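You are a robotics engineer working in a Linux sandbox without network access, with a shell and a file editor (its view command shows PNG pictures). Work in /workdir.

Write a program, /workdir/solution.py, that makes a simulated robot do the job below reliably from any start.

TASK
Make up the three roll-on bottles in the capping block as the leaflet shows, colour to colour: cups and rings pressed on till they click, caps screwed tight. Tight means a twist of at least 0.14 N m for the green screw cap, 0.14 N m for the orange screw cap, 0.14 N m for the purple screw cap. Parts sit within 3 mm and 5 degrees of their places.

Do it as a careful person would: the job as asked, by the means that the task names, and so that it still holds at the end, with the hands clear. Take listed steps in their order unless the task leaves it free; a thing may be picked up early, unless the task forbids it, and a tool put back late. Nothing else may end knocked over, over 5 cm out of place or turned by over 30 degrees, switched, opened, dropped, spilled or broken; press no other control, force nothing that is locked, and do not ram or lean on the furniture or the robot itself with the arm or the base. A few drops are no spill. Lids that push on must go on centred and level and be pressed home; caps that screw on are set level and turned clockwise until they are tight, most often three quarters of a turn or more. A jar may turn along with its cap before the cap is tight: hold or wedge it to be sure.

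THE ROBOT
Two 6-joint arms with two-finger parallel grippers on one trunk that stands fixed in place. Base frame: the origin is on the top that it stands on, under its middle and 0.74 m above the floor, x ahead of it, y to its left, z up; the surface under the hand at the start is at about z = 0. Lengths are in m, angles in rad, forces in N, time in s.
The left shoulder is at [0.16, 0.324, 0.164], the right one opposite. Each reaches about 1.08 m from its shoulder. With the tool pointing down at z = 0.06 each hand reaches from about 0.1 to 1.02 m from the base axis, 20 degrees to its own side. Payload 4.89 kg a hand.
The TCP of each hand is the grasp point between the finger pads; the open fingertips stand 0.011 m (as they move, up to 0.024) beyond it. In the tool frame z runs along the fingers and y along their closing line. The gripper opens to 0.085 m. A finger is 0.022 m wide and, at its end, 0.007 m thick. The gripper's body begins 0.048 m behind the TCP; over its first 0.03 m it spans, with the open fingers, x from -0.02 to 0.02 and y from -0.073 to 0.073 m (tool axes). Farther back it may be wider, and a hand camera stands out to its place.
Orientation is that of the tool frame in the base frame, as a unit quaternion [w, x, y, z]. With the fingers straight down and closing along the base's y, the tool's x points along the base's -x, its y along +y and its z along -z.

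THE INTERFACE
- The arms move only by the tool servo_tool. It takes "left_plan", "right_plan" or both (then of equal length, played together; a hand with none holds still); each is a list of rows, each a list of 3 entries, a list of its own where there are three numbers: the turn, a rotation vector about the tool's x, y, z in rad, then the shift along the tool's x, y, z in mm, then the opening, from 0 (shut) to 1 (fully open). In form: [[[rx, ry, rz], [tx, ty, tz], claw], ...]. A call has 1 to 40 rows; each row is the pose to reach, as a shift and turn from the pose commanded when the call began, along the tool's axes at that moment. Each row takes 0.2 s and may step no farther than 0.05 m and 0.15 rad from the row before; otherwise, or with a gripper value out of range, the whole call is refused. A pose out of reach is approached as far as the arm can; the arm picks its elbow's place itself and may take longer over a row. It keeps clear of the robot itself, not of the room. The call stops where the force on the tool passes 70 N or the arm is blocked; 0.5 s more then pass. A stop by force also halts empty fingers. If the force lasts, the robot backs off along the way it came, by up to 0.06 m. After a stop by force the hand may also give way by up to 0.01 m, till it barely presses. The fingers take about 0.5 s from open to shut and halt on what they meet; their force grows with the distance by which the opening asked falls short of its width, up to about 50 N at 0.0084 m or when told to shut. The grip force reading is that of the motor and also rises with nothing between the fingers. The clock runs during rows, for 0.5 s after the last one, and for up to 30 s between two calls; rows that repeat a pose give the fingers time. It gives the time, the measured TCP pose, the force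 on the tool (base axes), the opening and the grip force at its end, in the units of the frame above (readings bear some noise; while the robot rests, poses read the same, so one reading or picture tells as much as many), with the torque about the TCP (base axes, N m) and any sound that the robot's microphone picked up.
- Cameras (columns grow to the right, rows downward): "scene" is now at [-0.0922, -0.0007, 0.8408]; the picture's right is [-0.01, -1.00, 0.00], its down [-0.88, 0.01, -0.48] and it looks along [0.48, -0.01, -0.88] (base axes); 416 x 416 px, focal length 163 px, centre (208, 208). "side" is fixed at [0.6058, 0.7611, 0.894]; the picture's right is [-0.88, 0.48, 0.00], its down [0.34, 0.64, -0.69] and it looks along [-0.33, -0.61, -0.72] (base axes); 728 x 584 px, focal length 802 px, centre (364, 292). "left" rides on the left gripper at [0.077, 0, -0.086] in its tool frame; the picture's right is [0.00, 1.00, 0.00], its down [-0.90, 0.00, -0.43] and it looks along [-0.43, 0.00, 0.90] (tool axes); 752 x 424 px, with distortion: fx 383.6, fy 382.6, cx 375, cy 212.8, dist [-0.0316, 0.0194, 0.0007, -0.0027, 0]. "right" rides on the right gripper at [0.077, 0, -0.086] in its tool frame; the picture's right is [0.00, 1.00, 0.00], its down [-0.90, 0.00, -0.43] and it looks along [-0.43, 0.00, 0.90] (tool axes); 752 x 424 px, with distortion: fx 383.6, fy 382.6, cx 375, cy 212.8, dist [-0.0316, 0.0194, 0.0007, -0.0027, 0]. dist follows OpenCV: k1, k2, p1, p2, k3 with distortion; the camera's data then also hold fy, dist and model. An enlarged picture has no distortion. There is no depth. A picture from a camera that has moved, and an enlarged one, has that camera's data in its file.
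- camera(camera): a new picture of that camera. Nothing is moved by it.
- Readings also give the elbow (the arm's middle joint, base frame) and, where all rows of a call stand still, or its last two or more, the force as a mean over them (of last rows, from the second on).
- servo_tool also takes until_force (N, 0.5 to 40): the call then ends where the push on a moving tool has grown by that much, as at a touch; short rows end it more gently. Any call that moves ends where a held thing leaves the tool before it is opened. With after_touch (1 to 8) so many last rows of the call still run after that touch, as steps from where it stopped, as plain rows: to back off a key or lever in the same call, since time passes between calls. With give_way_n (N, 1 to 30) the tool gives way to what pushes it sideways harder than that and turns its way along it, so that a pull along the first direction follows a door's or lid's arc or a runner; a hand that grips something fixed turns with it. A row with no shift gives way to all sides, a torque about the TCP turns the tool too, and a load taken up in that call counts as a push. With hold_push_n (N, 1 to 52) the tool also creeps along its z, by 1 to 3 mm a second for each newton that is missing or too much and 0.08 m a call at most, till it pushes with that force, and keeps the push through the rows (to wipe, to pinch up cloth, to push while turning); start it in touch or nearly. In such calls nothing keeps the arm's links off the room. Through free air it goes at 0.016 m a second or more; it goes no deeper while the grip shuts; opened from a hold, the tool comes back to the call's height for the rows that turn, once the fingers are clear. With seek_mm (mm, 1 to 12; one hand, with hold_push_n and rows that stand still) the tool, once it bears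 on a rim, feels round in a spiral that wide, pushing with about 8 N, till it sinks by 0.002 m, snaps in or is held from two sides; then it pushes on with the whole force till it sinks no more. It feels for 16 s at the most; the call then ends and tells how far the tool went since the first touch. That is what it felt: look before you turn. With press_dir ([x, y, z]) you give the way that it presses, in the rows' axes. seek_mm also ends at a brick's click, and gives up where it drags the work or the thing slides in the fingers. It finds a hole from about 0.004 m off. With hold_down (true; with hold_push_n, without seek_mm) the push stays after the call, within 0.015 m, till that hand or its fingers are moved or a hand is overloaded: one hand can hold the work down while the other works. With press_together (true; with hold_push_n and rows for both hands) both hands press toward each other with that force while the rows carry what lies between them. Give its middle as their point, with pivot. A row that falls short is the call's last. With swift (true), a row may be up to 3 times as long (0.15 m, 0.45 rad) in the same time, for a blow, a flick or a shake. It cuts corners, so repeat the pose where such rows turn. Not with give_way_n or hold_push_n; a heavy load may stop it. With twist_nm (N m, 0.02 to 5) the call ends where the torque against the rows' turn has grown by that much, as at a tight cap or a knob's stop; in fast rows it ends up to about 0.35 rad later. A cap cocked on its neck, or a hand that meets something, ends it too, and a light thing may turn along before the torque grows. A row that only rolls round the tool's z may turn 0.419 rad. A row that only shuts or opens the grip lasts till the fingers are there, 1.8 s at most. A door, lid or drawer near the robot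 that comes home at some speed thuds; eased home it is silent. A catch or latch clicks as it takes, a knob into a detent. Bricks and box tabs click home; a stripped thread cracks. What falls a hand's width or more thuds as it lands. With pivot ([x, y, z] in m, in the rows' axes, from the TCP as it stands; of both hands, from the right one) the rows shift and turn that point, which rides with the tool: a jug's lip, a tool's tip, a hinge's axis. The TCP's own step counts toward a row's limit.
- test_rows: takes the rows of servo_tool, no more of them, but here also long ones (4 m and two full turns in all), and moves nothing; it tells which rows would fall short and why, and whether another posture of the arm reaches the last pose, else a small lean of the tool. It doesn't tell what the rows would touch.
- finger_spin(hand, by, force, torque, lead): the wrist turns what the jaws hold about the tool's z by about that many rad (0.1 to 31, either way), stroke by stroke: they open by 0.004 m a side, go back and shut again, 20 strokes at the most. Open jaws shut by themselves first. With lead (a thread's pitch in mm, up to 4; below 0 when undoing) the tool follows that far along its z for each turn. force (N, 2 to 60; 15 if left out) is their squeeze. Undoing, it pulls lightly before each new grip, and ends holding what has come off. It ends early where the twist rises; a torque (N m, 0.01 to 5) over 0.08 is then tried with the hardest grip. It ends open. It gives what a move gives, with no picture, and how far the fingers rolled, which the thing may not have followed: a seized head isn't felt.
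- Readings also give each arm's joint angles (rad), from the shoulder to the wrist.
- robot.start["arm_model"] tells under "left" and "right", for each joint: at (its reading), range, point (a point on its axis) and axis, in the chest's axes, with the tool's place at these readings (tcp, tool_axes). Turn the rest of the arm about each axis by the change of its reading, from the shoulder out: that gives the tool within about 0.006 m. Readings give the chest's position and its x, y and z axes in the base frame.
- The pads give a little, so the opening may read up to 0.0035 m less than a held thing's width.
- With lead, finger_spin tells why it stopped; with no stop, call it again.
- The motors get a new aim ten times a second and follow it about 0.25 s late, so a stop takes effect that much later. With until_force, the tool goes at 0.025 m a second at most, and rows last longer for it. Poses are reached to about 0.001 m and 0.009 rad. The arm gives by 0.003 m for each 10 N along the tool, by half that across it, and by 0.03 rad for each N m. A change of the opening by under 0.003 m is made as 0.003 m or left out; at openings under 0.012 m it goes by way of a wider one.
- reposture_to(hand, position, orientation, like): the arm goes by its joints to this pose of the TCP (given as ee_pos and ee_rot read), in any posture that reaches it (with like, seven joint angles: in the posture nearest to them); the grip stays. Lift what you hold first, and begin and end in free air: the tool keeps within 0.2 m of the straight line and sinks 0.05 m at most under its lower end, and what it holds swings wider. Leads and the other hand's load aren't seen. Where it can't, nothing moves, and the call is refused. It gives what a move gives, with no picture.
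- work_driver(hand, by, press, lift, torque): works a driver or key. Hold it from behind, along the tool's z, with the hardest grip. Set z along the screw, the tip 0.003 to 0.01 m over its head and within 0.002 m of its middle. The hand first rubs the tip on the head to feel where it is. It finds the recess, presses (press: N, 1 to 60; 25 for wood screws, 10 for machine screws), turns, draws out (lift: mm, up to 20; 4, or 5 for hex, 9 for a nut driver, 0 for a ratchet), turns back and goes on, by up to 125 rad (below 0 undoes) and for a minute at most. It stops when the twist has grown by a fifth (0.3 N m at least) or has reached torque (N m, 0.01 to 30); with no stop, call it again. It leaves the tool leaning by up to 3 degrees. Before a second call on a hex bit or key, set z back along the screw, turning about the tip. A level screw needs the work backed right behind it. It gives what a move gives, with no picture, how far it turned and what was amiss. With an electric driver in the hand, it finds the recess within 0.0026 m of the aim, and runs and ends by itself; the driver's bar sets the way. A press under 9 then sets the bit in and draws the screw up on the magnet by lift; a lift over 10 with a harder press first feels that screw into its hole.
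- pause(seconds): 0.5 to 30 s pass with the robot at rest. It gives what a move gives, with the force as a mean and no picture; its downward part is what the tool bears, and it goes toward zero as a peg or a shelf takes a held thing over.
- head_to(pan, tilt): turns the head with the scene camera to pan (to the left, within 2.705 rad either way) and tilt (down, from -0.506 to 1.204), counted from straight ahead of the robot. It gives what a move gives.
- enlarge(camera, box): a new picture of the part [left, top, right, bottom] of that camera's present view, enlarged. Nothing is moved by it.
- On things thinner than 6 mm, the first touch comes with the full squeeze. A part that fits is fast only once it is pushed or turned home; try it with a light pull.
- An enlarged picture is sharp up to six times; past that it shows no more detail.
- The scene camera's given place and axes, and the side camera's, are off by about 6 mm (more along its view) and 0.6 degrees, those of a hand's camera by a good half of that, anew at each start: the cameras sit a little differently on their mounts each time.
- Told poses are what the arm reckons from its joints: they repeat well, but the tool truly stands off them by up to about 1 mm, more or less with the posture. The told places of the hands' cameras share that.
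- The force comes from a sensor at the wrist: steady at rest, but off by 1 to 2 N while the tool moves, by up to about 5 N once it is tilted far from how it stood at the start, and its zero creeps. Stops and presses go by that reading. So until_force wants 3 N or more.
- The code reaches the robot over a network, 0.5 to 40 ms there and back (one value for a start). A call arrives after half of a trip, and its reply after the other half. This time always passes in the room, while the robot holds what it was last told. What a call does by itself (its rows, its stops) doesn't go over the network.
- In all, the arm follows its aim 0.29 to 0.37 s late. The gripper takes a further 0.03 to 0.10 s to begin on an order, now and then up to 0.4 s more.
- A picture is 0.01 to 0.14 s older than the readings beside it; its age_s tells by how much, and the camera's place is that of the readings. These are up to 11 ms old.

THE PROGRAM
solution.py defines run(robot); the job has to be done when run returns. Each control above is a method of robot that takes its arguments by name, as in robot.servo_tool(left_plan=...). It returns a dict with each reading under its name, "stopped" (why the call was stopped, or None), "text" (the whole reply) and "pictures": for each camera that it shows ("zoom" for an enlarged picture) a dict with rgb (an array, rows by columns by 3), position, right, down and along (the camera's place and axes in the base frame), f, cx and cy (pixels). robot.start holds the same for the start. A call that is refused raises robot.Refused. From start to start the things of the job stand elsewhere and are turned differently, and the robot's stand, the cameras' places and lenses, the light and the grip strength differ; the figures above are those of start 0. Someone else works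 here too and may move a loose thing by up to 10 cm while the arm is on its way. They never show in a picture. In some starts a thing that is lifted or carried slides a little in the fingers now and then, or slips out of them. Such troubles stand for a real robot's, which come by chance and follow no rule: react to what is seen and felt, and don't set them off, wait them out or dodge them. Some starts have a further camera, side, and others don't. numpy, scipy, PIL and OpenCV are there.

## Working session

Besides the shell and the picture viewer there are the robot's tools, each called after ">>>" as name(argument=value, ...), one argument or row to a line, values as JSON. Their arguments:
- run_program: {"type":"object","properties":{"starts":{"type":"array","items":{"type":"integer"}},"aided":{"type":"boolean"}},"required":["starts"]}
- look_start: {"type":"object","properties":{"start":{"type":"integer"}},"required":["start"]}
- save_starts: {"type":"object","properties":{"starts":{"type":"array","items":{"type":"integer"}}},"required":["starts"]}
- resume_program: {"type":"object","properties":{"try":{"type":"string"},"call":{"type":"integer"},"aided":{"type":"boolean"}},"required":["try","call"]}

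Start 0 reads:
t: 0.0
left_ee_pos: [0.4563, 0.6384, 0.2917]
left_ee_rot: [0.0, 0.001, 1.0, 0.0]
left_ft_force: [0.0, 0.0, 0.0]
left_ft_torque: [0.0, 0.0, 0.0]
left_opening: 0.0851
left_grasp_force: 0.1
left_joint angles: [-0.805, -0.133, 0.0, 1.836, 1.703, 1.571, -0.806]
left_elbow: [0.0261, 0.374, 0.585]
right_ee_pos: [0.4713, 0.0586, 0.2844]
right_ee_rot: [0.001, -0.002, 1.0, 0.0]
right_ft_force: [0.0, 0.0, 0.0]
right_ft_torque: [0.0, 0.0, 0.0]
right_opening: 0.0851
right_grasp_force: 0.0
right_joint angles: [0.648, 0.304, 0.0, 1.379, 1.684, 1.573, 0.644]
right_elbow: [0.1569, -0.338, 0.5703]
chest position: [0.0, -0.0001, 0.164]
chest axes: [[1.0, -0.0004, 0.0], [0.0004, 1.0, 0.0], [0.0, 0.0, 1.0]]
head pan, tilt: [-0.012, 1.073]
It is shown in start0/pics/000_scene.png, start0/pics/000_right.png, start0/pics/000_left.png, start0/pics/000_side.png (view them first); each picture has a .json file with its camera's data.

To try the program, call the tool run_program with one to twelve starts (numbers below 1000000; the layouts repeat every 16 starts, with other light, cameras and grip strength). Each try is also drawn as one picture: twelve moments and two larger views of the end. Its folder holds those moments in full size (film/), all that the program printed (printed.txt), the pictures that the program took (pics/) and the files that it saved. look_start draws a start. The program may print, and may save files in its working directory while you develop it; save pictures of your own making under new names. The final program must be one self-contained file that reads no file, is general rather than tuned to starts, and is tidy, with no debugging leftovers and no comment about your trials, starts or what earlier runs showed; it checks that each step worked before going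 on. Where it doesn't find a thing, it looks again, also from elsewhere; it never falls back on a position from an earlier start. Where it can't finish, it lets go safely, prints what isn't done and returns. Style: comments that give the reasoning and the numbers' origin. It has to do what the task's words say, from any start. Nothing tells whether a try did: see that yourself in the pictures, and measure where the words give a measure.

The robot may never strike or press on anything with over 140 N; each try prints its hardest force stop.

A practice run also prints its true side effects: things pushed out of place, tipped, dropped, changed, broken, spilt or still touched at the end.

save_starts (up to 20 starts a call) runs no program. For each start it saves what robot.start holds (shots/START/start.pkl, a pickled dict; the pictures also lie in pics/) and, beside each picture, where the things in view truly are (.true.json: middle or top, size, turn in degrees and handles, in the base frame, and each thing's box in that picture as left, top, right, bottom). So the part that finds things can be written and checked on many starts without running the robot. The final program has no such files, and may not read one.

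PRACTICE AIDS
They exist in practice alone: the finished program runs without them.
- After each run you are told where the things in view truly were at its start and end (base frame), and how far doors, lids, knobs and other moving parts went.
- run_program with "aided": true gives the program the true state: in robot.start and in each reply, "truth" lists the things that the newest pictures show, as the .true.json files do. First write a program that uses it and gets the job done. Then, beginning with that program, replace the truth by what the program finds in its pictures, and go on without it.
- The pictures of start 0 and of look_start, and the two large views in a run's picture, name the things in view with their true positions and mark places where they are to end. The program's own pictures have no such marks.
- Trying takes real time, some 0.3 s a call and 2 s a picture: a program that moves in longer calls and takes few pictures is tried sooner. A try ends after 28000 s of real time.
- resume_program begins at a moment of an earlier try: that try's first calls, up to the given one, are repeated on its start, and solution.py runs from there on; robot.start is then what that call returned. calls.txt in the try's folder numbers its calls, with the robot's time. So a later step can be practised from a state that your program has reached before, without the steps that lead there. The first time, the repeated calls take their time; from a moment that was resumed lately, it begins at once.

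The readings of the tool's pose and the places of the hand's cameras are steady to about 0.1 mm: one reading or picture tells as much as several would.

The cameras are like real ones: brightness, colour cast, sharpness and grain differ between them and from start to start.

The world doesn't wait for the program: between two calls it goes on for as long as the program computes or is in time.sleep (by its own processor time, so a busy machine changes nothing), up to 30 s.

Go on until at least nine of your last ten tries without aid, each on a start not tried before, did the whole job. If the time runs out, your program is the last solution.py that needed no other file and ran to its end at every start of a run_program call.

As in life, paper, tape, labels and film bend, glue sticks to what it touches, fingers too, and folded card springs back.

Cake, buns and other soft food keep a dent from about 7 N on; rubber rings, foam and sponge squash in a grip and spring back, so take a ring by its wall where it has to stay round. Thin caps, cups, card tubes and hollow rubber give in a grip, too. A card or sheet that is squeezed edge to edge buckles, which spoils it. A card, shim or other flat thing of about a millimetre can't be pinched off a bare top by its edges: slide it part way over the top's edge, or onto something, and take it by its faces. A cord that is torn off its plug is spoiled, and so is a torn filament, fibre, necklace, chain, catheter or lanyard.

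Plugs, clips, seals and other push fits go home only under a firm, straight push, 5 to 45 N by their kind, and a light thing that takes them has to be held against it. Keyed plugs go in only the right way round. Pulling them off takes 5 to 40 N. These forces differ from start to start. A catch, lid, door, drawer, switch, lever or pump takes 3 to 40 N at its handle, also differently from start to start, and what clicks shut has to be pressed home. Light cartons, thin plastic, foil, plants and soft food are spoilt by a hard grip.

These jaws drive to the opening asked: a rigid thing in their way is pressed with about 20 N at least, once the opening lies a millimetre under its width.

```bash
cd /workdir; ls -laR . | head -50; cat start0/pics/*.json; nproc; free -g; python3 --version
```

```text
.:
total 16
drwxr-xr-x  4 agent agent 4096 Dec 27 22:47 .
drwxr-xr-x 22 root  root  4096 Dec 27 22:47 ..
drwxr-xr-x  2 agent agent 4096 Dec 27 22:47 pics
drwxr-xr-x  3 agent agent 4096 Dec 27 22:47 start0

./pics:
total 8
drwxr-xr-x 2 agent agent 4096 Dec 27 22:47 .
drwxr-xr-x 4 agent agent 4096 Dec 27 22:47 ..

./start0:
total 12
drwxr-xr-x 3 agent agent 4096 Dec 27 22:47 .
drwxr-xr-x 4 agent agent 4096 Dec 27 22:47 ..
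drwxr-xr-x 2 agent agent 4096 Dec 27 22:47 pics

./start0/pics:
total 1636
drwxr-xr-x 2 agent agent   4096 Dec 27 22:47 .
drwxr-xr-x 3 agent agent   4096 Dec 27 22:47 ..
-rw-r--r-- 1 agent agent    273 Jan  1  1970 000_left.json
-rw-r--r-- 1 agent agent 429036 Jan  1  1970 000_left.png
-rw-r--r-- 1 agent agent    270 Jan  1  1970 000_right.json
-rw-r--r-- 1 agent agent 358973 Jan  1  1970 000_right.png
-rw-r--r-- 1 agent agent    200 Jan  1  1970 000_scene.json
-rw-r--r-- 1 agent agent 223814 Jan  1  1970 000_scene.png
-rw-r--r-- 1 agent agent    196 Jan  1  1970 000_side.json
-rw-r--r-- 1 agent agent 631965 Jan  1  1970 000_side.png
{"position": [0.3798, 0.6381, 0.378], "right": [0.0035, 1.0, 0.0004], "down": [0.9025, -0.0034, 0.4305], "along": [0.4305, -0.0012, -0.9025], "f": 383.6, "cx": 375.0, "cy": 212.8, "fy": 382.6, "dist": [-0.0316, 0.0194, 0.0007, -0.0027, 0], "model": "radial", "age_s": 0.09}{"position": [0.3939, 0.0584, 0.3703], "right": [-0.0017, 1.0, -0.0], "down": [0.902, 0.0016, 0.4319], "along": [0.4319, 0.0006, -0.902], "f": 383.6, "cx": 375.0, "cy": 212.8, "fy": 382.6, "dist": [-0.0316, 0.0194, 0.0007, -0.0027, 0], "model": "radial", "age_s": 0.104}{"position": [-0.0922, -0.0007, 0.8408], "right": [-0.0125, -0.9999, 0.0], "down": [-0.8784, 0.0109, -0.4778], "along": [0.4777, -0.006, -0.8785], "f": 163.3, "cx": 208.0, "cy": 208.0, "age_s": 0.083}{"position": [0.6058, 0.7611, 0.894], "right": [-0.8799, 0.4751, 0.0], "down": [0.3429, 0.635, -0.6923], "along": [-0.3289, -0.6091, -0.7217], "f": 802.3, "cx": 364.0, "cy": 292.0, "age_s": 0.102}2
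               total        used        free      shared  buff/cache   available
Mem:               3           0           3           0           0           3
Swap:              0           0           0
Python 3.13.15
```

View /workdir/start0/pics/000_scene.png

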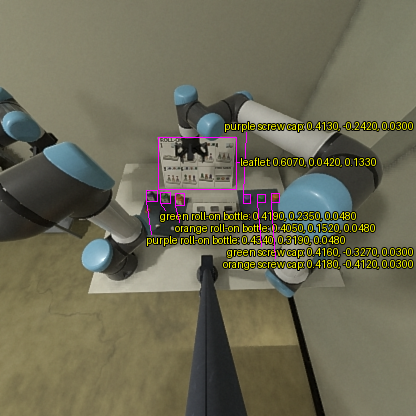

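View /workdir/start0/pics/000_right.png

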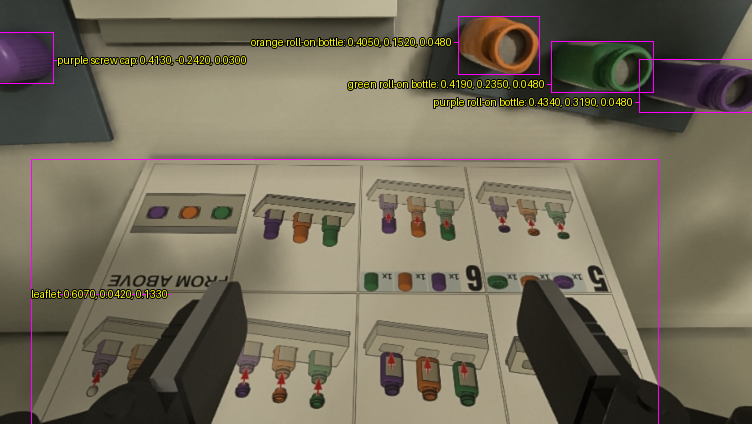

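View /workdir/start0/pics/000_left.png

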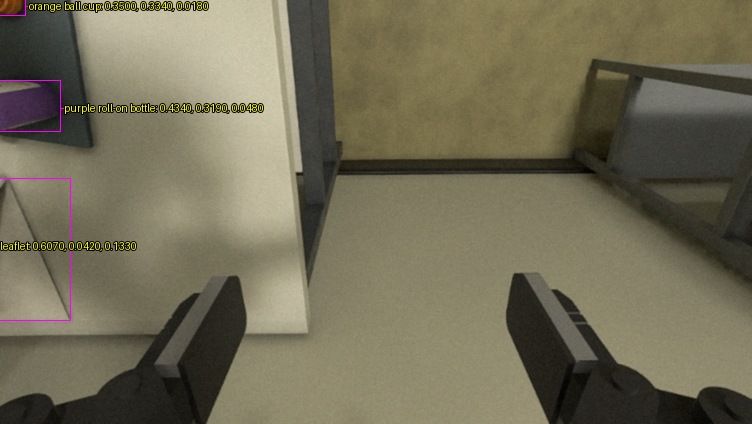

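View /workdir/start0/pics/000_side.png

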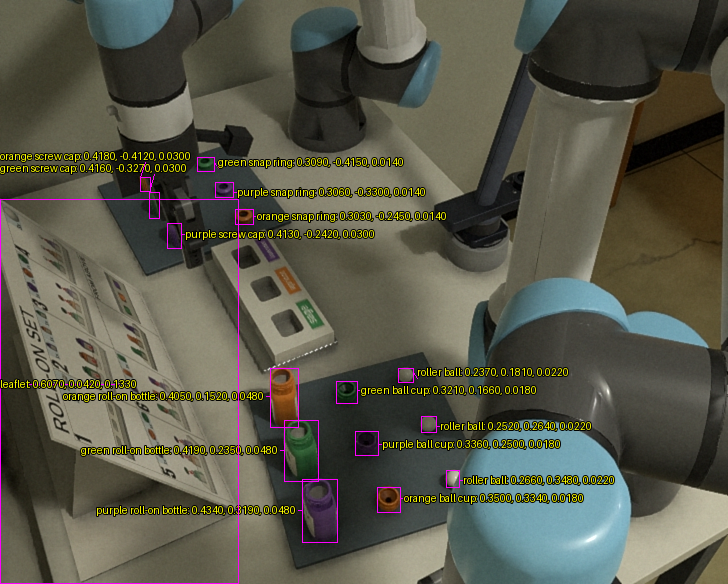

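>>> save_starts(
  starts=[0,1,2,3,4,5,6,7,8,9,10,11,12,13,14,15],
)

```text
shots/0: start.pkl, pics/000_scene.true.json, pics/000_right.true.json, pics/000_left.true.json, pics/000_side.true.json
shots/1: start.pkl, pics/000_scene.true.json, pics/000_right.true.json, pics/000_left.true.json, pics/000_side.true.json
shots/2: start.pkl, pics/000_scene.true.json, pics/000_right.true.json, pics/000_left.true.json, pics/000_side.true.json
shots/3: start.pkl, pics/000_scene.true.json, pics/000_right.true.json, pics/000_left.true.json, pics/000_side.true.json
shots/4: start.pkl, pics/000_scene.true.json, pics/000_right.true.json, pics/000_left.true.json, pics/000_side.true.json
shots/5: start.pkl, pics/000_scene.true.json, pics/000_right.true.json, pics/000_left.true.json, pics/000_side.true.json
shots/6: start.pkl, pics/000_scene.true.json, pics/000_right.true.json, pics/000_left.true.json, pics/000_side.true.json
shots/7: start.pkl, pics/000_scene.true.json, pics/000_right.true.json, pics/000_left.true.json, pics/000_side.true.json
shots/8: start.pkl, pics/000_scene.true.json, pics/000_right.true.json, pics/000_left.true.json, pics/000_side.true.json
shots/9: start.pkl, pics/000_scene.true.json, pics/000_right.true.json, pics/000_left.true.json, pics/000_side.true.json
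shots/10: start.pkl, pics/000_scene.true.json, pics/000_right.true.json, pics/000_left.true.json, pics/000_side.true.json
shots/11: start.pkl, pics/000_scene.true.json, pics/000_right.true.json, pics/000_left.true.json, pics/000_side.true.json
shots/12: start.pkl, pics/000_scene.true.json, pics/000_right.true.json, pics/000_left.true.json, pics/000_side.true.json
shots/13: start.pkl, pics/000_scene.true.json, pics/000_right.true.json, pics/000_left.true.json, pics/000_side.true.json
shots/14: start.pkl, pics/000_scene.true.json, pics/000_right.true.json, pics/000_left.true.json, pics/000_side.true.json
shots/15: start.pkl, pics/000_scene.true.json, pics/000_right.true.json, pics/000_left.true.json, pics/000_side.true.json
```

```bash
cd /workdir; ls shots/0 shots/0/pics; cat shots/0/pics/000_side.true.json; echo; cat shots/0/pics/000_scene.true.json; echo; python3 -c "
import pickle
s=pickle.load(open('shots/0/start.pkl','rb'))
for k,v in s.items():
    if k!='pictures': print(k,repr(v))
for k,v in s['pictures'].items(): print(k,{a:(b if a!='rgb' else b.shape) for a,b in v.items()})
"; pip list 2>/dev/null
```

```text
shots/0:
pics
start.pkl

shots/0/pics:
000_left.json
000_left.png
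000_left.true.json
000_right.json
000_right.png
000_right.true.json
000_scene.json
000_scene.png
000_scene.true.json
000_side.json
000_side.png
000_side.true.json
{"time_s": 0.0, "things": [{"name": "green roll-on bottle", "centre": [0.419, 0.235, 0.048], "size": [0.046, 0.033, 0.08], "yaw": -92.0, "tilt": 0, "foot_top_z": [0.008, 0.088], "box": [284, 420, 318, 481]}, {"name": "roller ball", "centre": [0.266, 0.348, 0.022], "size": [0.02, 0.02, 0.02], "yaw": 170.0, "tilt": 0, "foot_top_z": [0.012, 0.032], "box": [446, 470, 459, 487]}, {"name": "orange roll-on bottle", "centre": [0.405, 0.152, 0.048], "size": [0.046, 0.033, 0.08], "yaw": -111.0, "tilt": 0, "foot_top_z": [0.008, 0.088], "box": [270, 368, 298, 427]}, {"name": "roller ball", "centre": [0.252, 0.264, 0.022], "size": [0.02, 0.02, 0.02], "yaw": 170.0, "tilt": 0, "foot_top_z": [0.012, 0.032], "box": [421, 416, 436, 432]}, {"name": "purple roll-on bottle", "centre": [0.434, 0.319, 0.048], "size": [0.046, 0.033, 0.08], "yaw": -96.0, "tilt": 0, "foot_top_z": [0.008, 0.088], "box": [302, 479, 337, 542]}, {"name": "roller ball", "centre": [0.237, 0.181, 0.022], "size": [0.02, 0.02, 0.02], "yaw": 170.0, "tilt": 0, "foot_top_z": [0.012, 0.032], "box": [398, 368, 413, 382]}, {"name": "green ball cup", "centre": [0.321, 0.166, 0.018], "size": [0.029, 0.029, 0.02], "yaw": -100.0, "tilt": 0, "foot_top_z": [0.008, 0.028], "box": [336, 381, 357, 403]}, {"name": "green snap ring", "centre": [0.309, -0.415, 0.014], "size": [0.029, 0.029, 0.011], "yaw": -88.0, "tilt": 0, "foot_top_z": [0.008, 0.019], "box": [197, 157, 214, 171]}, {"name": "green screw cap", "centre": [0.416, -0.327, 0.03], "size": [0.036, 0.036, 0.044], "yaw": -88.0, "tilt": 0, "foot_top_z": [0.008, 0.052], "box": [149, 192, 159, 218]}, {"name": "orange ball cup",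 "centre": [0.35, 0.334, 0.018], "size": [0.029, 0.029, 0.02], "yaw": -100.0, "tilt": 0, "foot_top_z": [0.008, 0.028], "box": [377, 487, 400, 512]}, {"name": "orange snap ring", "centre": [0.303, -0.245, 0.014], "size": [0.029, 0.029, 0.011], "yaw": -88.0, "tilt": 0, "foot_top_z": [0.008, 0.019], "box": [235, 209, 253, 224]}, {"name": "orange screw cap", "centre": [0.418, -0.412, 0.03], "size": [0.036, 0.036, 0.044], "yaw": -88.0, "tilt": 0, "foot_top_z": [0.008, 0.052], "box": [140, 177, 150, 191]}, {"name": "purple ball cup", "centre": [0.336, 0.25, 0.018], "size": [0.029, 0.029, 0.02], "yaw": -100.0, "tilt": 0, "foot_top_z": [0.008, 0.028], "box": [355, 431, 378, 455]}, {"name": "purple snap ring", "centre": [0.306, -0.33, 0.014], "size": [0.029, 0.029, 0.011], "yaw": -88.0, "tilt": 0, "foot_top_z": [0.008, 0.019], "box": [215, 182, 233, 197]}, {"name": "purple screw cap", "centre": [0.413, -0.242, 0.03], "size": [0.036, 0.036, 0.044], "yaw": -88.0, "tilt": 0, "foot_top_z": [0.008, 0.052], "box": [167, 223, 181, 248]}, {"name": "leaflet", "centre": [0.607, 0.042, 0.133], "size": [0.42, 0.193, 0.265], "yaw": -91.0, "tilt": 0, "foot_top_z": [0.0, 0.265], "box": [0, 199, 238, 583]}]}
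{"time_s": 0.0, "things": [{"name": "green roll-on bottle", "centre": [0.419, 0.235, 0.048], "size": [0.046, 0.033, 0.08], "yaw": -92.0, "tilt": 0, "foot_top_z": [0.008, 0.088], "box": [160, 192, 170, 203]}, {"name": "roller ball", "centre": [0.266, 0.348, 0.022], "size": [0.02, 0.02, 0.02], "yaw": 170.0, "tilt": 0, "foot_top_z": [0.012, 0.032]}, {"name": "orange roll-on bottle", "centre": [0.405, 0.152, 0.048], "size": [0.046, 0.033, 0.08], "yaw": -111.0, "tilt": 0, "foot_top_z": [0.008, 0.088], "box": [175, 193, 184, 205]}, {"name": "roller ball", "centre": [0.252, 0.264, 0.022], "size": [0.02, 0.02, 0.02], "yaw": 170.0, "tilt": 0, "foot_top_z": [0.012, 0.032]}, {"name": "purple roll-on bottle", "centre": [0.434, 0.319, 0.048], "size": [0.046, 0.033, 0.08], "yaw": -96.0, "tilt": 0, "foot_top_z": [0.008, 0.088], "box": [146, 190, 157, 201]}, {"name": "roller ball", "centre": [0.237, 0.181, 0.022], "size": [0.02, 0.02, 0.02], "yaw": 170.0, "tilt": 0, "foot_top_z": [0.012, 0.032]}, {"name": "green ball cup", "centre": [0.321, 0.166, 0.018], "size": [0.029, 0.029, 0.02], "yaw": -100.0, "tilt": 0, "foot_top_z": [0.008, 0.028]}, {"name": "green snap ring", "centre": [0.309, -0.415, 0.014], "size": [0.029, 0.029, 0.011], "yaw": -88.0, "tilt": 0, "foot_top_z": [0.008, 0.019]}, {"name": "green screw cap", "centre": [0.416, -0.327, 0.03], "size": [0.036, 0.036, 0.044], "yaw": -88.0, "tilt": 0, "foot_top_z": [0.008, 0.052], "box": [257, 194, 265, 202]}, {"name": "orange ball cup", "centre": [0.35, 0.334, 0.018], "size": [0.029, 0.029, 0.02], "yaw": -100.0, "tilt": 0, "foot_top_z": [0.008, 0.028]}, {"name": "orange snap ring", "centre": [0.303, -0.245, 0.014], "size": [0.029, 0.029, 0.011], "yaw": -88.0, "tilt": 0, "foot_top_z": [0.008, 0.019]}, {"name": "orange screw cap", "centre":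 [0.418, -0.412, 0.03], "size": [0.036, 0.036, 0.044], "yaw": -88.0, "tilt": 0, "foot_top_z": [0.008, 0.052], "box": [271, 193, 279, 202]}, {"name": "purple ball cup", "centre": [0.336, 0.25, 0.018], "size": [0.029, 0.029, 0.02], "yaw": -100.0, "tilt": 0, "foot_top_z": [0.008, 0.028]}, {"name": "purple snap ring", "centre": [0.306, -0.33, 0.014], "size": [0.029, 0.029, 0.011], "yaw": -88.0, "tilt": 0, "foot_top_z": [0.008, 0.019]}, {"name": "purple screw cap", "centre": [0.413, -0.242, 0.03], "size": [0.036, 0.036, 0.044], "yaw": -88.0, "tilt": 0, "foot_top_z": [0.008, 0.052], "box": [243, 194, 250, 203]}, {"name": "leaflet", "centre": [0.607, 0.042, 0.133], "size": [0.42, 0.193, 0.265], "yaw": -91.0, "tilt": 0, "foot_top_z": [0.0, 0.265], "box": [158, 137, 236, 189]}]}
stopped None
text 't: 0.0\nleft_ee_pos: [0.4563, 0.6384, 0.2917]\nleft_ee_rot: [0.0, 0.001, 1.0, 0.0]\nleft_ft_force: [0.0, 0.0, 0.0]\nleft_ft_torque: [0.0, 0.0, 0.0]\nleft_opening: 0.0851\nleft_grasp_force: 0.1\nleft_joint angles: [-0.805, -0.133, 0.0, 1.836, 1.703, 1.571, -0.806]\nleft_elbow: [0.0261, 0.374, 0.585]\nright_ee_pos: [0.4713, 0.0586, 0.2844]\nright_ee_rot: [0.001, -0.002, 1.0, 0.0]\nright_ft_force: [0.0, 0.0, 0.0]\nright_ft_torque: [0.0, 0.0, 0.0]\nright_opening: 0.0851\nright_grasp_force: 0.0\nright_joint angles: [0.648, 0.304, 0.0, 1.379, 1.684, 1.573, 0.644]\nright_elbow: [0.1569, -0.338, 0.5703]\nchest position: [0.0, -0.0001, 0.164]\nchest axes: [[1.0, -0.0004, 0.0], [0.0004, 1.0, 0.0], [0.0, 0.0, 1.0]]\nhead pan, tilt: [-0.012, 1.073]'
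t 0.0
left_ee_pos [0.4563, 0.6384, 0.2917]
left_ee_rot [0.0, 0.001, 1.0, 0.0]
left_ft_force [0.0, 0.0, 0.0]
left_ft_torque [0.0, 0.0, 0.0]
left_opening 0.0851
left_grasp_force 0.1
left_joint angles [-0.805, -0.133, 0.0, 1.836, 1.703, 1.571, -0.806]
left_elbow [0.0261, 0.374, 0.585]
right_ee_pos [0.4713, 0.0586, 0.2844]
right_ee_rot [0.001, -0.002, 1.0, 0.0]
right_ft_force [0.0, 0.0, 0.0]
right_ft_torque [0.0, 0.0, 0.0]
right_opening 0.0851
right_grasp_force 0.0
right_joint angles [0.648, 0.304, 0.0, 1.379, 1.684, 1.573, 0.644]
right_elbow [0.1569, -0.338, 0.5703]
chest position [0.0, -0.0001, 0.164]
chest axes [[1.0, -0.0004, 0.0], [0.0004, 1.0, 0.0], [0.0, 0.0, 1.0]]
head pan, tilt [-0.012, 1.073]
arm_model {'left': {'at': [-0.80512, -0.13352, 0.0, 1.83609, 1.70344, 1.57045, -0.80617], 'range': [[-2.96706, 2.96706], [-1.65806, 1.95477], [0.0, 0.0], [0.03491, 2.86234], [-1.15192, 4.76475], [-2.96706, 2.96706], [-3.05433, 3.05433]], 'point': [[0.06, 0.42, 0.0], [0.1595, 0.3244, 0.0], [0.1595, 0.3244, 0.0], [0.0258, 0.3744, 0.4213], [0.2951, 0.6545, 0.3697], [0.3867, 0.5665, 0.3697], [0.4561, 0.6386, 0.2698]], 'axis': [[0.0, 0.0, -1.0], [-0.7209, 0.693, 0.0], [0.0, 0.0, 0.0], [-0.7209, 0.693, 0.0], [0.7209, -0.693, 0.0], [0.693, 0.7209, 0.0008], [-0.0008, -0.0004, 1.0]], 'slides': [False, False, False, False, False, False, False], 'tcp': [0.4562, 0.6387, 0.1278], 'tool_axes': [[-1.0, 0.0011, -0.0008], [0.0011, 1.0, 0.0004], [0.0008, 0.0004, -1.0]]}, 'right': {'at': [0.64787, 0.30299, 0.0, 1.37864, 1.68354, 1.57237, 0.64368], 'range': [[-2.96706, 2.96706], [-1.65806, 1.95477], [0.0, 0.0], [0.03491, 2.86234], [-1.15192, 4.76475], [-2.96706, 2.96706], [-3.05433, 3.05433]], 'point': [[0.06, -0.42, 0.0], [-0.0233, -0.31, 0.0], [-0.0233, -0.31, 0.0], [0.1569, -0.3379, 0.4057], [0.4675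, -0.1028, 0.3624], [0.3909, -0.0015, 0.3624], [0.4709, 0.0588, 0.2626]], 'axis': [[0.0, 0.0, 1.0], [-0.6035, 0.7974, 0.0], [0.0, 0.0, 0.0], [-0.6035, 0.7974, 0.0], [0.6035, -0.7974, 0.0], [-0.7974, -0.6035, -0.0021], [0.0026, 0.0, -1.0]], 'slides': [False, False, False, False, False, False, False], 'tcp': [0.4712, 0.0588, 0.1205], 'tool_axes': [[-1.0, -0.0042, -0.0026], [-0.0042, 1.0, 0.0], [0.0026, 0.0, -1.0]]}}
scene {'position': array([-9.220e-02, -7.000e-04,  8.408e-01]), 'right': array([-0.0125, -0.9999,  0.    ]), 'down': array([-0.8784,  0.0109, -0.4778]), 'along': array([ 0.4777, -0.006 , -0.8785]), 'f': 163.3, 'cx': 208.0, 'cy': 208.0, 'age_s': 0.083, 'rgb': (416, 416, 3)}
right {'position': array([0.3939, 0.0584, 0.3703]), 'right': array([-0.0017,  1.    , -0.    ]), 'down': array([0.902 , 0.0016, 0.4319]), 'along': array([ 4.319e-01,  6.000e-04, -9.020e-01]), 'f': 383.6, 'cx': 375.0, 'cy': 212.8, 'fy': 382.6, 'dist': array([-0.0316,  0.0194,  0.0007, -0.0027,  0.    ]), 'model': 'radial', 'age_s': 0.104, 'rgb': (424, 752, 3)}
left {'position': array([0.3798, 0.6381, 0.378 ]), 'right': array([3.5e-03, 1.0e+00, 4.0e-04]), 'down': array([ 0.9025, -0.0034,  0.4305]), 'along': array([ 0.4305, -0.0012, -0.9025]), 'f': 383.6, 'cx': 375.0, 'cy': 212.8, 'fy': 382.6, 'dist': array([-0.0316,  0.0194,  0.0007, -0.0027,  0.    ]), 'model': 'radial', 'age_s': 0.09, 'rgb': (424, 752, 3)}
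side {'position': array([0.6058, 0.7611, 0.894 ]), 'right': array([-0.8799,  0.4751,  0.    ]), 'down': array([ 0.3429,  0.635 , -0.6923]), 'along': array([-0.3289, -0.6091, -0.7217]), 'f': 802.3, 'cx': 364.0, 'cy': 292.0, 'age_s': 0.102, 'rgb': (584, 728, 3)}
```

```bash
cd /workdir; mkdir -p view; python3 -c "
import pickle, numpy as np, cv2, json
from PIL import Image
S=[pickle.load(open(f'shots/{i}/start.pkl','rb')) for i in range(16)]
for i,s in enumerate(S):
    print(i, s['left_ee_pos'], s['right_ee_pos'], s['left_ee_rot'], s['right_ee_rot'], s['chest position'], s['head pan, tilt'], list(s['pictures']))
    print('   ', s['pictures']['left']['f'], s['pictures']['left']['cx'], s['pictures']['left']['cy'],s['pictures']['left']['dist'], s['pictures']['right']['f'], s['pictures']['scene']['position'],s['pictures']['scene']['f'])
for cam in ['side','scene','right','left']:
  for h in range(2):
    ims=[s['pictures'][cam]['rgb'] for s in S[h*8:h*8+8] if cam in s['pictures']]
    while len(ims)<9: ims.append(np.zeros_like(ims[0]))
    im=np.vstack([np.hstack(ims[r*3:r*3+3]) for r in range(3)])
    Image.fromarray(im).save(f'view/{cam}{h}.png')
import cv2, scipy; print(cv2.__version__, scipy.__version__, np.__version__)
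"
```

```text
0 [0.4563, 0.6384, 0.2917] [0.4713, 0.0586, 0.2844] [0.0, 0.001, 1.0, 0.0] [0.001, -0.002, 1.0, 0.0] [0.0, -0.0001, 0.164] [-0.012, 1.073] ['scene', 'right', 'left', 'side']
    383.6 375.0 212.8 [-0.0316  0.0194  0.0007 -0.0027  0.    ] 383.6 [-9.220e-02 -7.000e-04  8.408e-01] 163.3Traceback (most recent call last):
  File "<string>", line 6, in <module>
    print(i, s['left_ee_pos'], s['right_ee_pos'], s['left_ee_rot'], s['right_ee_rot'], s['chest position'], s['head pan, tilt'], list(s['pictures']))
                                                                                                            ~^^^^^^^^^^^^^^^^^^
KeyError: 'head pan, tilt'
```

```bash
cd /workdir; mkdir -p view; python3 -c "
import pickle, numpy as np, cv2, json
from PIL import Image
S=[pickle.load(open(f'shots/{i}/start.pkl','rb')) for i in range(16)]
for i,s in enumerate(S):
    print(i, s['left_ee_pos'], s['right_ee_pos'], s['left_ee_rot'], s['right_ee_rot'], s['chest position'], s.get('head pan, tilt'), list(s['pictures']))
    print('   ', s['pictures']['left']['f'], s['pictures']['left']['cx'], s['pictures']['left']['cy'],s['pictures']['left']['dist'], s['pictures']['right']['f'], s['pictures']['scene']['position'],s['pictures']['scene']['f'], [p['rgb'].shape for p in s['pictures'].values()])
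print(S[1]['text'])
for cam in ['side','scene','right','left']:
  for h in range(2):
    ims=[s['pictures'][cam]['rgb'] for s in S[h*8:h*8+8] if cam in s['pictures']]
    ims=[cv2.resize(i,ims[0].shape[1::-1]) for i in ims]
    while len(ims)<9: ims.append(np.zeros_like(ims[0]))
    im=np.vstack([np.hstack(ims[r*3:r*3+3]) for r in range(3)])
    Image.fromarray(im).save(f'view/{cam}{h}.png')
import cv2, scipy; print(cv2.__version__, scipy.__version__, np.__version__)
"
```

```text
0 [0.4563, 0.6384, 0.2917] [0.4713, 0.0586, 0.2844] [0.0, 0.001, 1.0, 0.0] [0.001, -0.002, 1.0, 0.0] [0.0, -0.0001, 0.164] [-0.012, 1.073] ['scene', 'right', 'left', 'side']
    383.6 375.0 212.8 [-0.0316  0.0194  0.0007 -0.0027  0.    ] 383.6 [-9.220e-02 -7.000e-04  8.408e-01] 163.3 [(416, 416, 3), (424, 752, 3), (424, 752, 3), (584, 728, 3)]
1 [0.4366, 0.5315, 0.3531] [0.4747, 0.0057, 0.3242] [0.0, 0.0, 1.0, 0.0] [0.0, 0.0, 1.0, 0.0] [0.0001, 0.0001, 0.1642] None ['scene', 'right', 'left', 'side']
    383.6 375.0 212.8 [-0.0316  0.0194  0.0007 -0.0027  0.    ] 383.6 [0.1278 1.3534 0.4606] 571.5 [(416, 416, 3), (424, 752, 3), (424, 752, 3), (584, 728, 3)]
2 [0.4256, 0.4856, 0.3416] [0.3868, 0.0319, 0.3299] [0.0, 0.001, 1.0, 0.0] [0.0, 0.0, 1.0, 0.001] [-0.0002, -0.0001, 0.1639] None ['scene', 'right', 'left', 'side']
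    383.6 375.0 212.8 [-0.0316  0.0194  0.0007 -0.0027  0.    ] 383.6 [0.4494 0.9566 0.3473] 525.7 [(416, 416, 3), (424, 752, 3), (424, 752, 3), (584, 728, 3)]
3 [0.4797, 0.5499, 0.3058] [0.4661, 0.0897, 0.3006] [0.0, 0.0, 1.0, 0.0] [0.0, 0.0, 1.0, 0.0] [0.0, -0.0002, 0.164] None ['scene', 'right', 'left', 'side']
    383.6 375.0 212.8 [-0.0316  0.0194  0.0007 -0.0027  0.    ] 383.6 [0.3479 1.004  0.5047] 446.6 [(416, 416, 3), (424, 752, 3), (424, 752, 3), (584, 728, 3)]
4 [0.4465, 0.5932, 0.3219] [0.4706, 0.0624, 0.2818] [0.0, 0.0, 1.0, 0.0] [0.0, 0.001, 1.0, 0.0] [0.0001, 0.0001, 0.1641] None ['scene', 'right', 'left', 'side']
    383.6 375.0 212.8 [-0.0316  0.0194  0.0007 -0.0027  0.    ] 383.6 [0.175  1.0331 0.5069] 433.8 [(416, 416, 3), (424, 752, 3), (424, 752, 3), (584, 728, 3)]
5 [0.386, 0.5191, 0.3421] [0.384, 0.0573, 0.3345] [0.0, 0.0, 1.0, -0.001] [0.0, 0.001, 1.0, 0.0] [0.0001, -0.0, 0.1641] None ['scene', 'right', 'left', 'side']
    383.6 375.0 212.8 [-0.0316  0.0194  0.0007 -0.0027  0.    ] 383.6 [0.4885 0.944  0.5049] 540.6 [(416, 416, 3), (424, 752, 3), (424, 752, 3), (584, 728, 3)]
6 [0.3808, 0.5538, 0.265] [0.3867, 0.0362, 0.3316] [0.0, 0.0, 1.0, 0.0] [0.0, 0.0, 1.0, 0.0] [-0.0, 0.0, 0.164] None ['scene', 'right', 'left', 'side']
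    383.6 375.0 212.8 [-0.0316  0.0194  0.0007 -0.0027  0.    ] 383.6 [0.0453 0.9365 0.5666] 461.2 [(416, 416, 3), (424, 752, 3), (424, 752, 3), (584, 728, 3)]
7 [0.439, 0.565, 0.2728] [0.4741, 0.0228, 0.2968] [0.001, -0.001, 1.0, 0.0] [0.001, 0.0, 1.0, 0.0] [-0.0001, 0.0, 0.1641] None ['scene', 'right', 'left', 'side']
    383.6 375.0 212.8 [-0.0316  0.0194  0.0007 -0.0027  0.    ] 383.6 [0.3674 1.0213 0.368 ] 563.3 [(416, 416, 3), (424, 752, 3), (424, 752, 3), (584, 728, 3)]
8 [0.4993, 0.5688, 0.272] [0.3848, 0.052, 0.3541] [-0.001, 0.001, 1.0, 0.0] [0.0, 0.0, 1.0, 0.0] [0.0, 0.0002, 0.164] [-0.077, 1.094] ['scene', 'right', 'left', 'side']
    383.6 375.0 212.8 [-0.0316  0.0194  0.0007 -0.0027  0.    ] 383.6 [-0.094  -0.005   0.8393] 181.4 [(416, 416, 3), (424, 752, 3), (424, 752, 3), (584, 728, 3)]
9 [0.4206, 0.4895, 0.3522] [0.4665, 0.0895, 0.3422] [-0.001, -0.001, 1.0, -0.001] [0.0, 0.001, 1.0, 0.0] [-0.0, -0.0, 0.1641] None ['scene', 'right', 'left', 'side']
    383.6 375.0 212.8 [-0.0316  0.0194  0.0007 -0.0027  0.    ] 383.6 [0.4411 0.9607 0.3308] 497.0 [(416, 416, 3), (424, 752, 3), (424, 752, 3), (584, 728, 3)]
10 [0.449, 0.4214, 0.2957] [0.5551, -0.0784, 0.2983] [-0.001, 0.002, 1.0, 0.001] [0.0, 0.001, 1.0, 0.001] [0.0, -0.0001, 0.1639] None ['scene', 'right', 'left', 'side']
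    383.6 375.0 212.8 [-0.0316  0.0194  0.0007 -0.0027  0.    ] 383.6 [0.0314 1.157  0.6061] 571.5 [(416, 416, 3), (424, 752, 3), (424, 752, 3), (584, 728, 3)]
11 [0.419, 0.5908, 0.3248] [0.4723, 0.0492, 0.2623] [0.001, 0.0, 1.0, 0.001] [0.001, 0.0, 1.0, -0.001] [-0.0001, 0.0, 0.164] None ['scene', 'right', 'left', 'side']
    383.6 375.0 212.8 [-0.0316  0.0194  0.0007 -0.0027  0.    ] 383.6 [0.4856 1.0191 0.4327] 564.6 [(416, 416, 3), (424, 752, 3), (424, 752, 3), (584, 728, 3)]
12 [0.4472, 0.5837, 0.3334] [0.4741, 0.0183, 0.3291] [0.0, 0.0, 1.0, 0.0] [0.0, 0.0, 1.0, 0.0] [0.0001, -0.0001, 0.164] None ['scene', 'right', 'left', 'side']
    383.6 375.0 212.8 [-0.0316  0.0194  0.0007 -0.0027  0.    ] 383.6 [0.2116 1.0311 0.4927] 445.5 [(416, 416, 3), (424, 752, 3), (424, 752, 3), (584, 728, 3)]
13 [0.4529, 0.5678, 0.3186] [0.3866, 0.0369, 0.3581] [0.001, 0.0, 1.0, 0.0] [0.0, 0.001, 1.0, 0.0] [-0.0001, 0.0001, 0.1641] None ['scene', 'right', 'left', 'side']
    383.6 375.0 212.8 [-0.0316  0.0194  0.0007 -0.0027  0.    ] 383.6 [0.467  1.0289 0.3336] 565.0 [(416, 416, 3), (424, 752, 3), (424, 752, 3), (584, 728, 3)]
14 [0.506, 0.5907, 0.2596] [0.4742, 0.004, 0.2689] [0.0, 0.0, 1.0, 0.0] [0.001, 0.001, 1.0, 0.0] [-0.0, -0.0001, 0.164] None ['scene', 'right', 'left', 'side']
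    383.6 375.0 212.8 [-0.0316  0.0194  0.0007 -0.0027  0.    ] 383.6 [0.1958 1.423  0.4155] 571.5 [(416, 416, 3), (424, 752, 3), (424, 752, 3), (584, 728, 3)]
15 [0.436, 0.6039, 0.2497] [0.3864, 0.0414, 0.3353] [0.0, 0.0, 1.0, 0.0] [0.001, 0.0, 1.0, 0.0] [-0.0001, 0.0, 0.1639] None ['scene', 'right', 'left', 'side']
    383.6 375.0 212.8 [-0.0316  0.0194  0.0007 -0.0027  0.    ] 383.6 [0.146  1.3255 0.7028] 571.5 [(416, 416, 3), (424, 752, 3), (424, 752, 3), (584, 728, 3)]
t: 0.0
left_ee_pos: [0.4366, 0.5315, 0.3531]
left_ee_rot: [0.0, 0.0, 1.0, 0.0]
left_ft_force: [0.0, 0.0, 0.0]
left_ft_torque: [0.0, 0.0, 0.0]
left_opening: 0.0852
left_grasp_force: 0.1
left_joint angles: [-0.637, -0.291, 0.0, 1.801, 1.51, 1.571, -0.637]
left_elbow: [-0.034, 0.342, 0.5711]
right_ee_pos: [0.4747, 0.0057, 0.3242]
right_ee_rot: [0.0, 0.0, 1.0, 0.0]
right_ft_force: [0.0, 0.0, 0.0]
right_ft_torque: [0.0, 0.0, 0.0]
right_opening: 0.0852
right_grasp_force: 0.2
right_joint angles: [0.571, 0.206, 0.0, 1.4, 1.606, 1.571, 0.571]
right_elbow: [0.1289, -0.3671, 0.5801]
chest position: [0.0001, 0.0001, 0.1642]
chest axes: [[1.0, -0.0004, 0.0], [0.0004, 1.0, 0.0], [0.0, 0.0, 1.0]]
4.12.0 1.16.1 2.3.5
```

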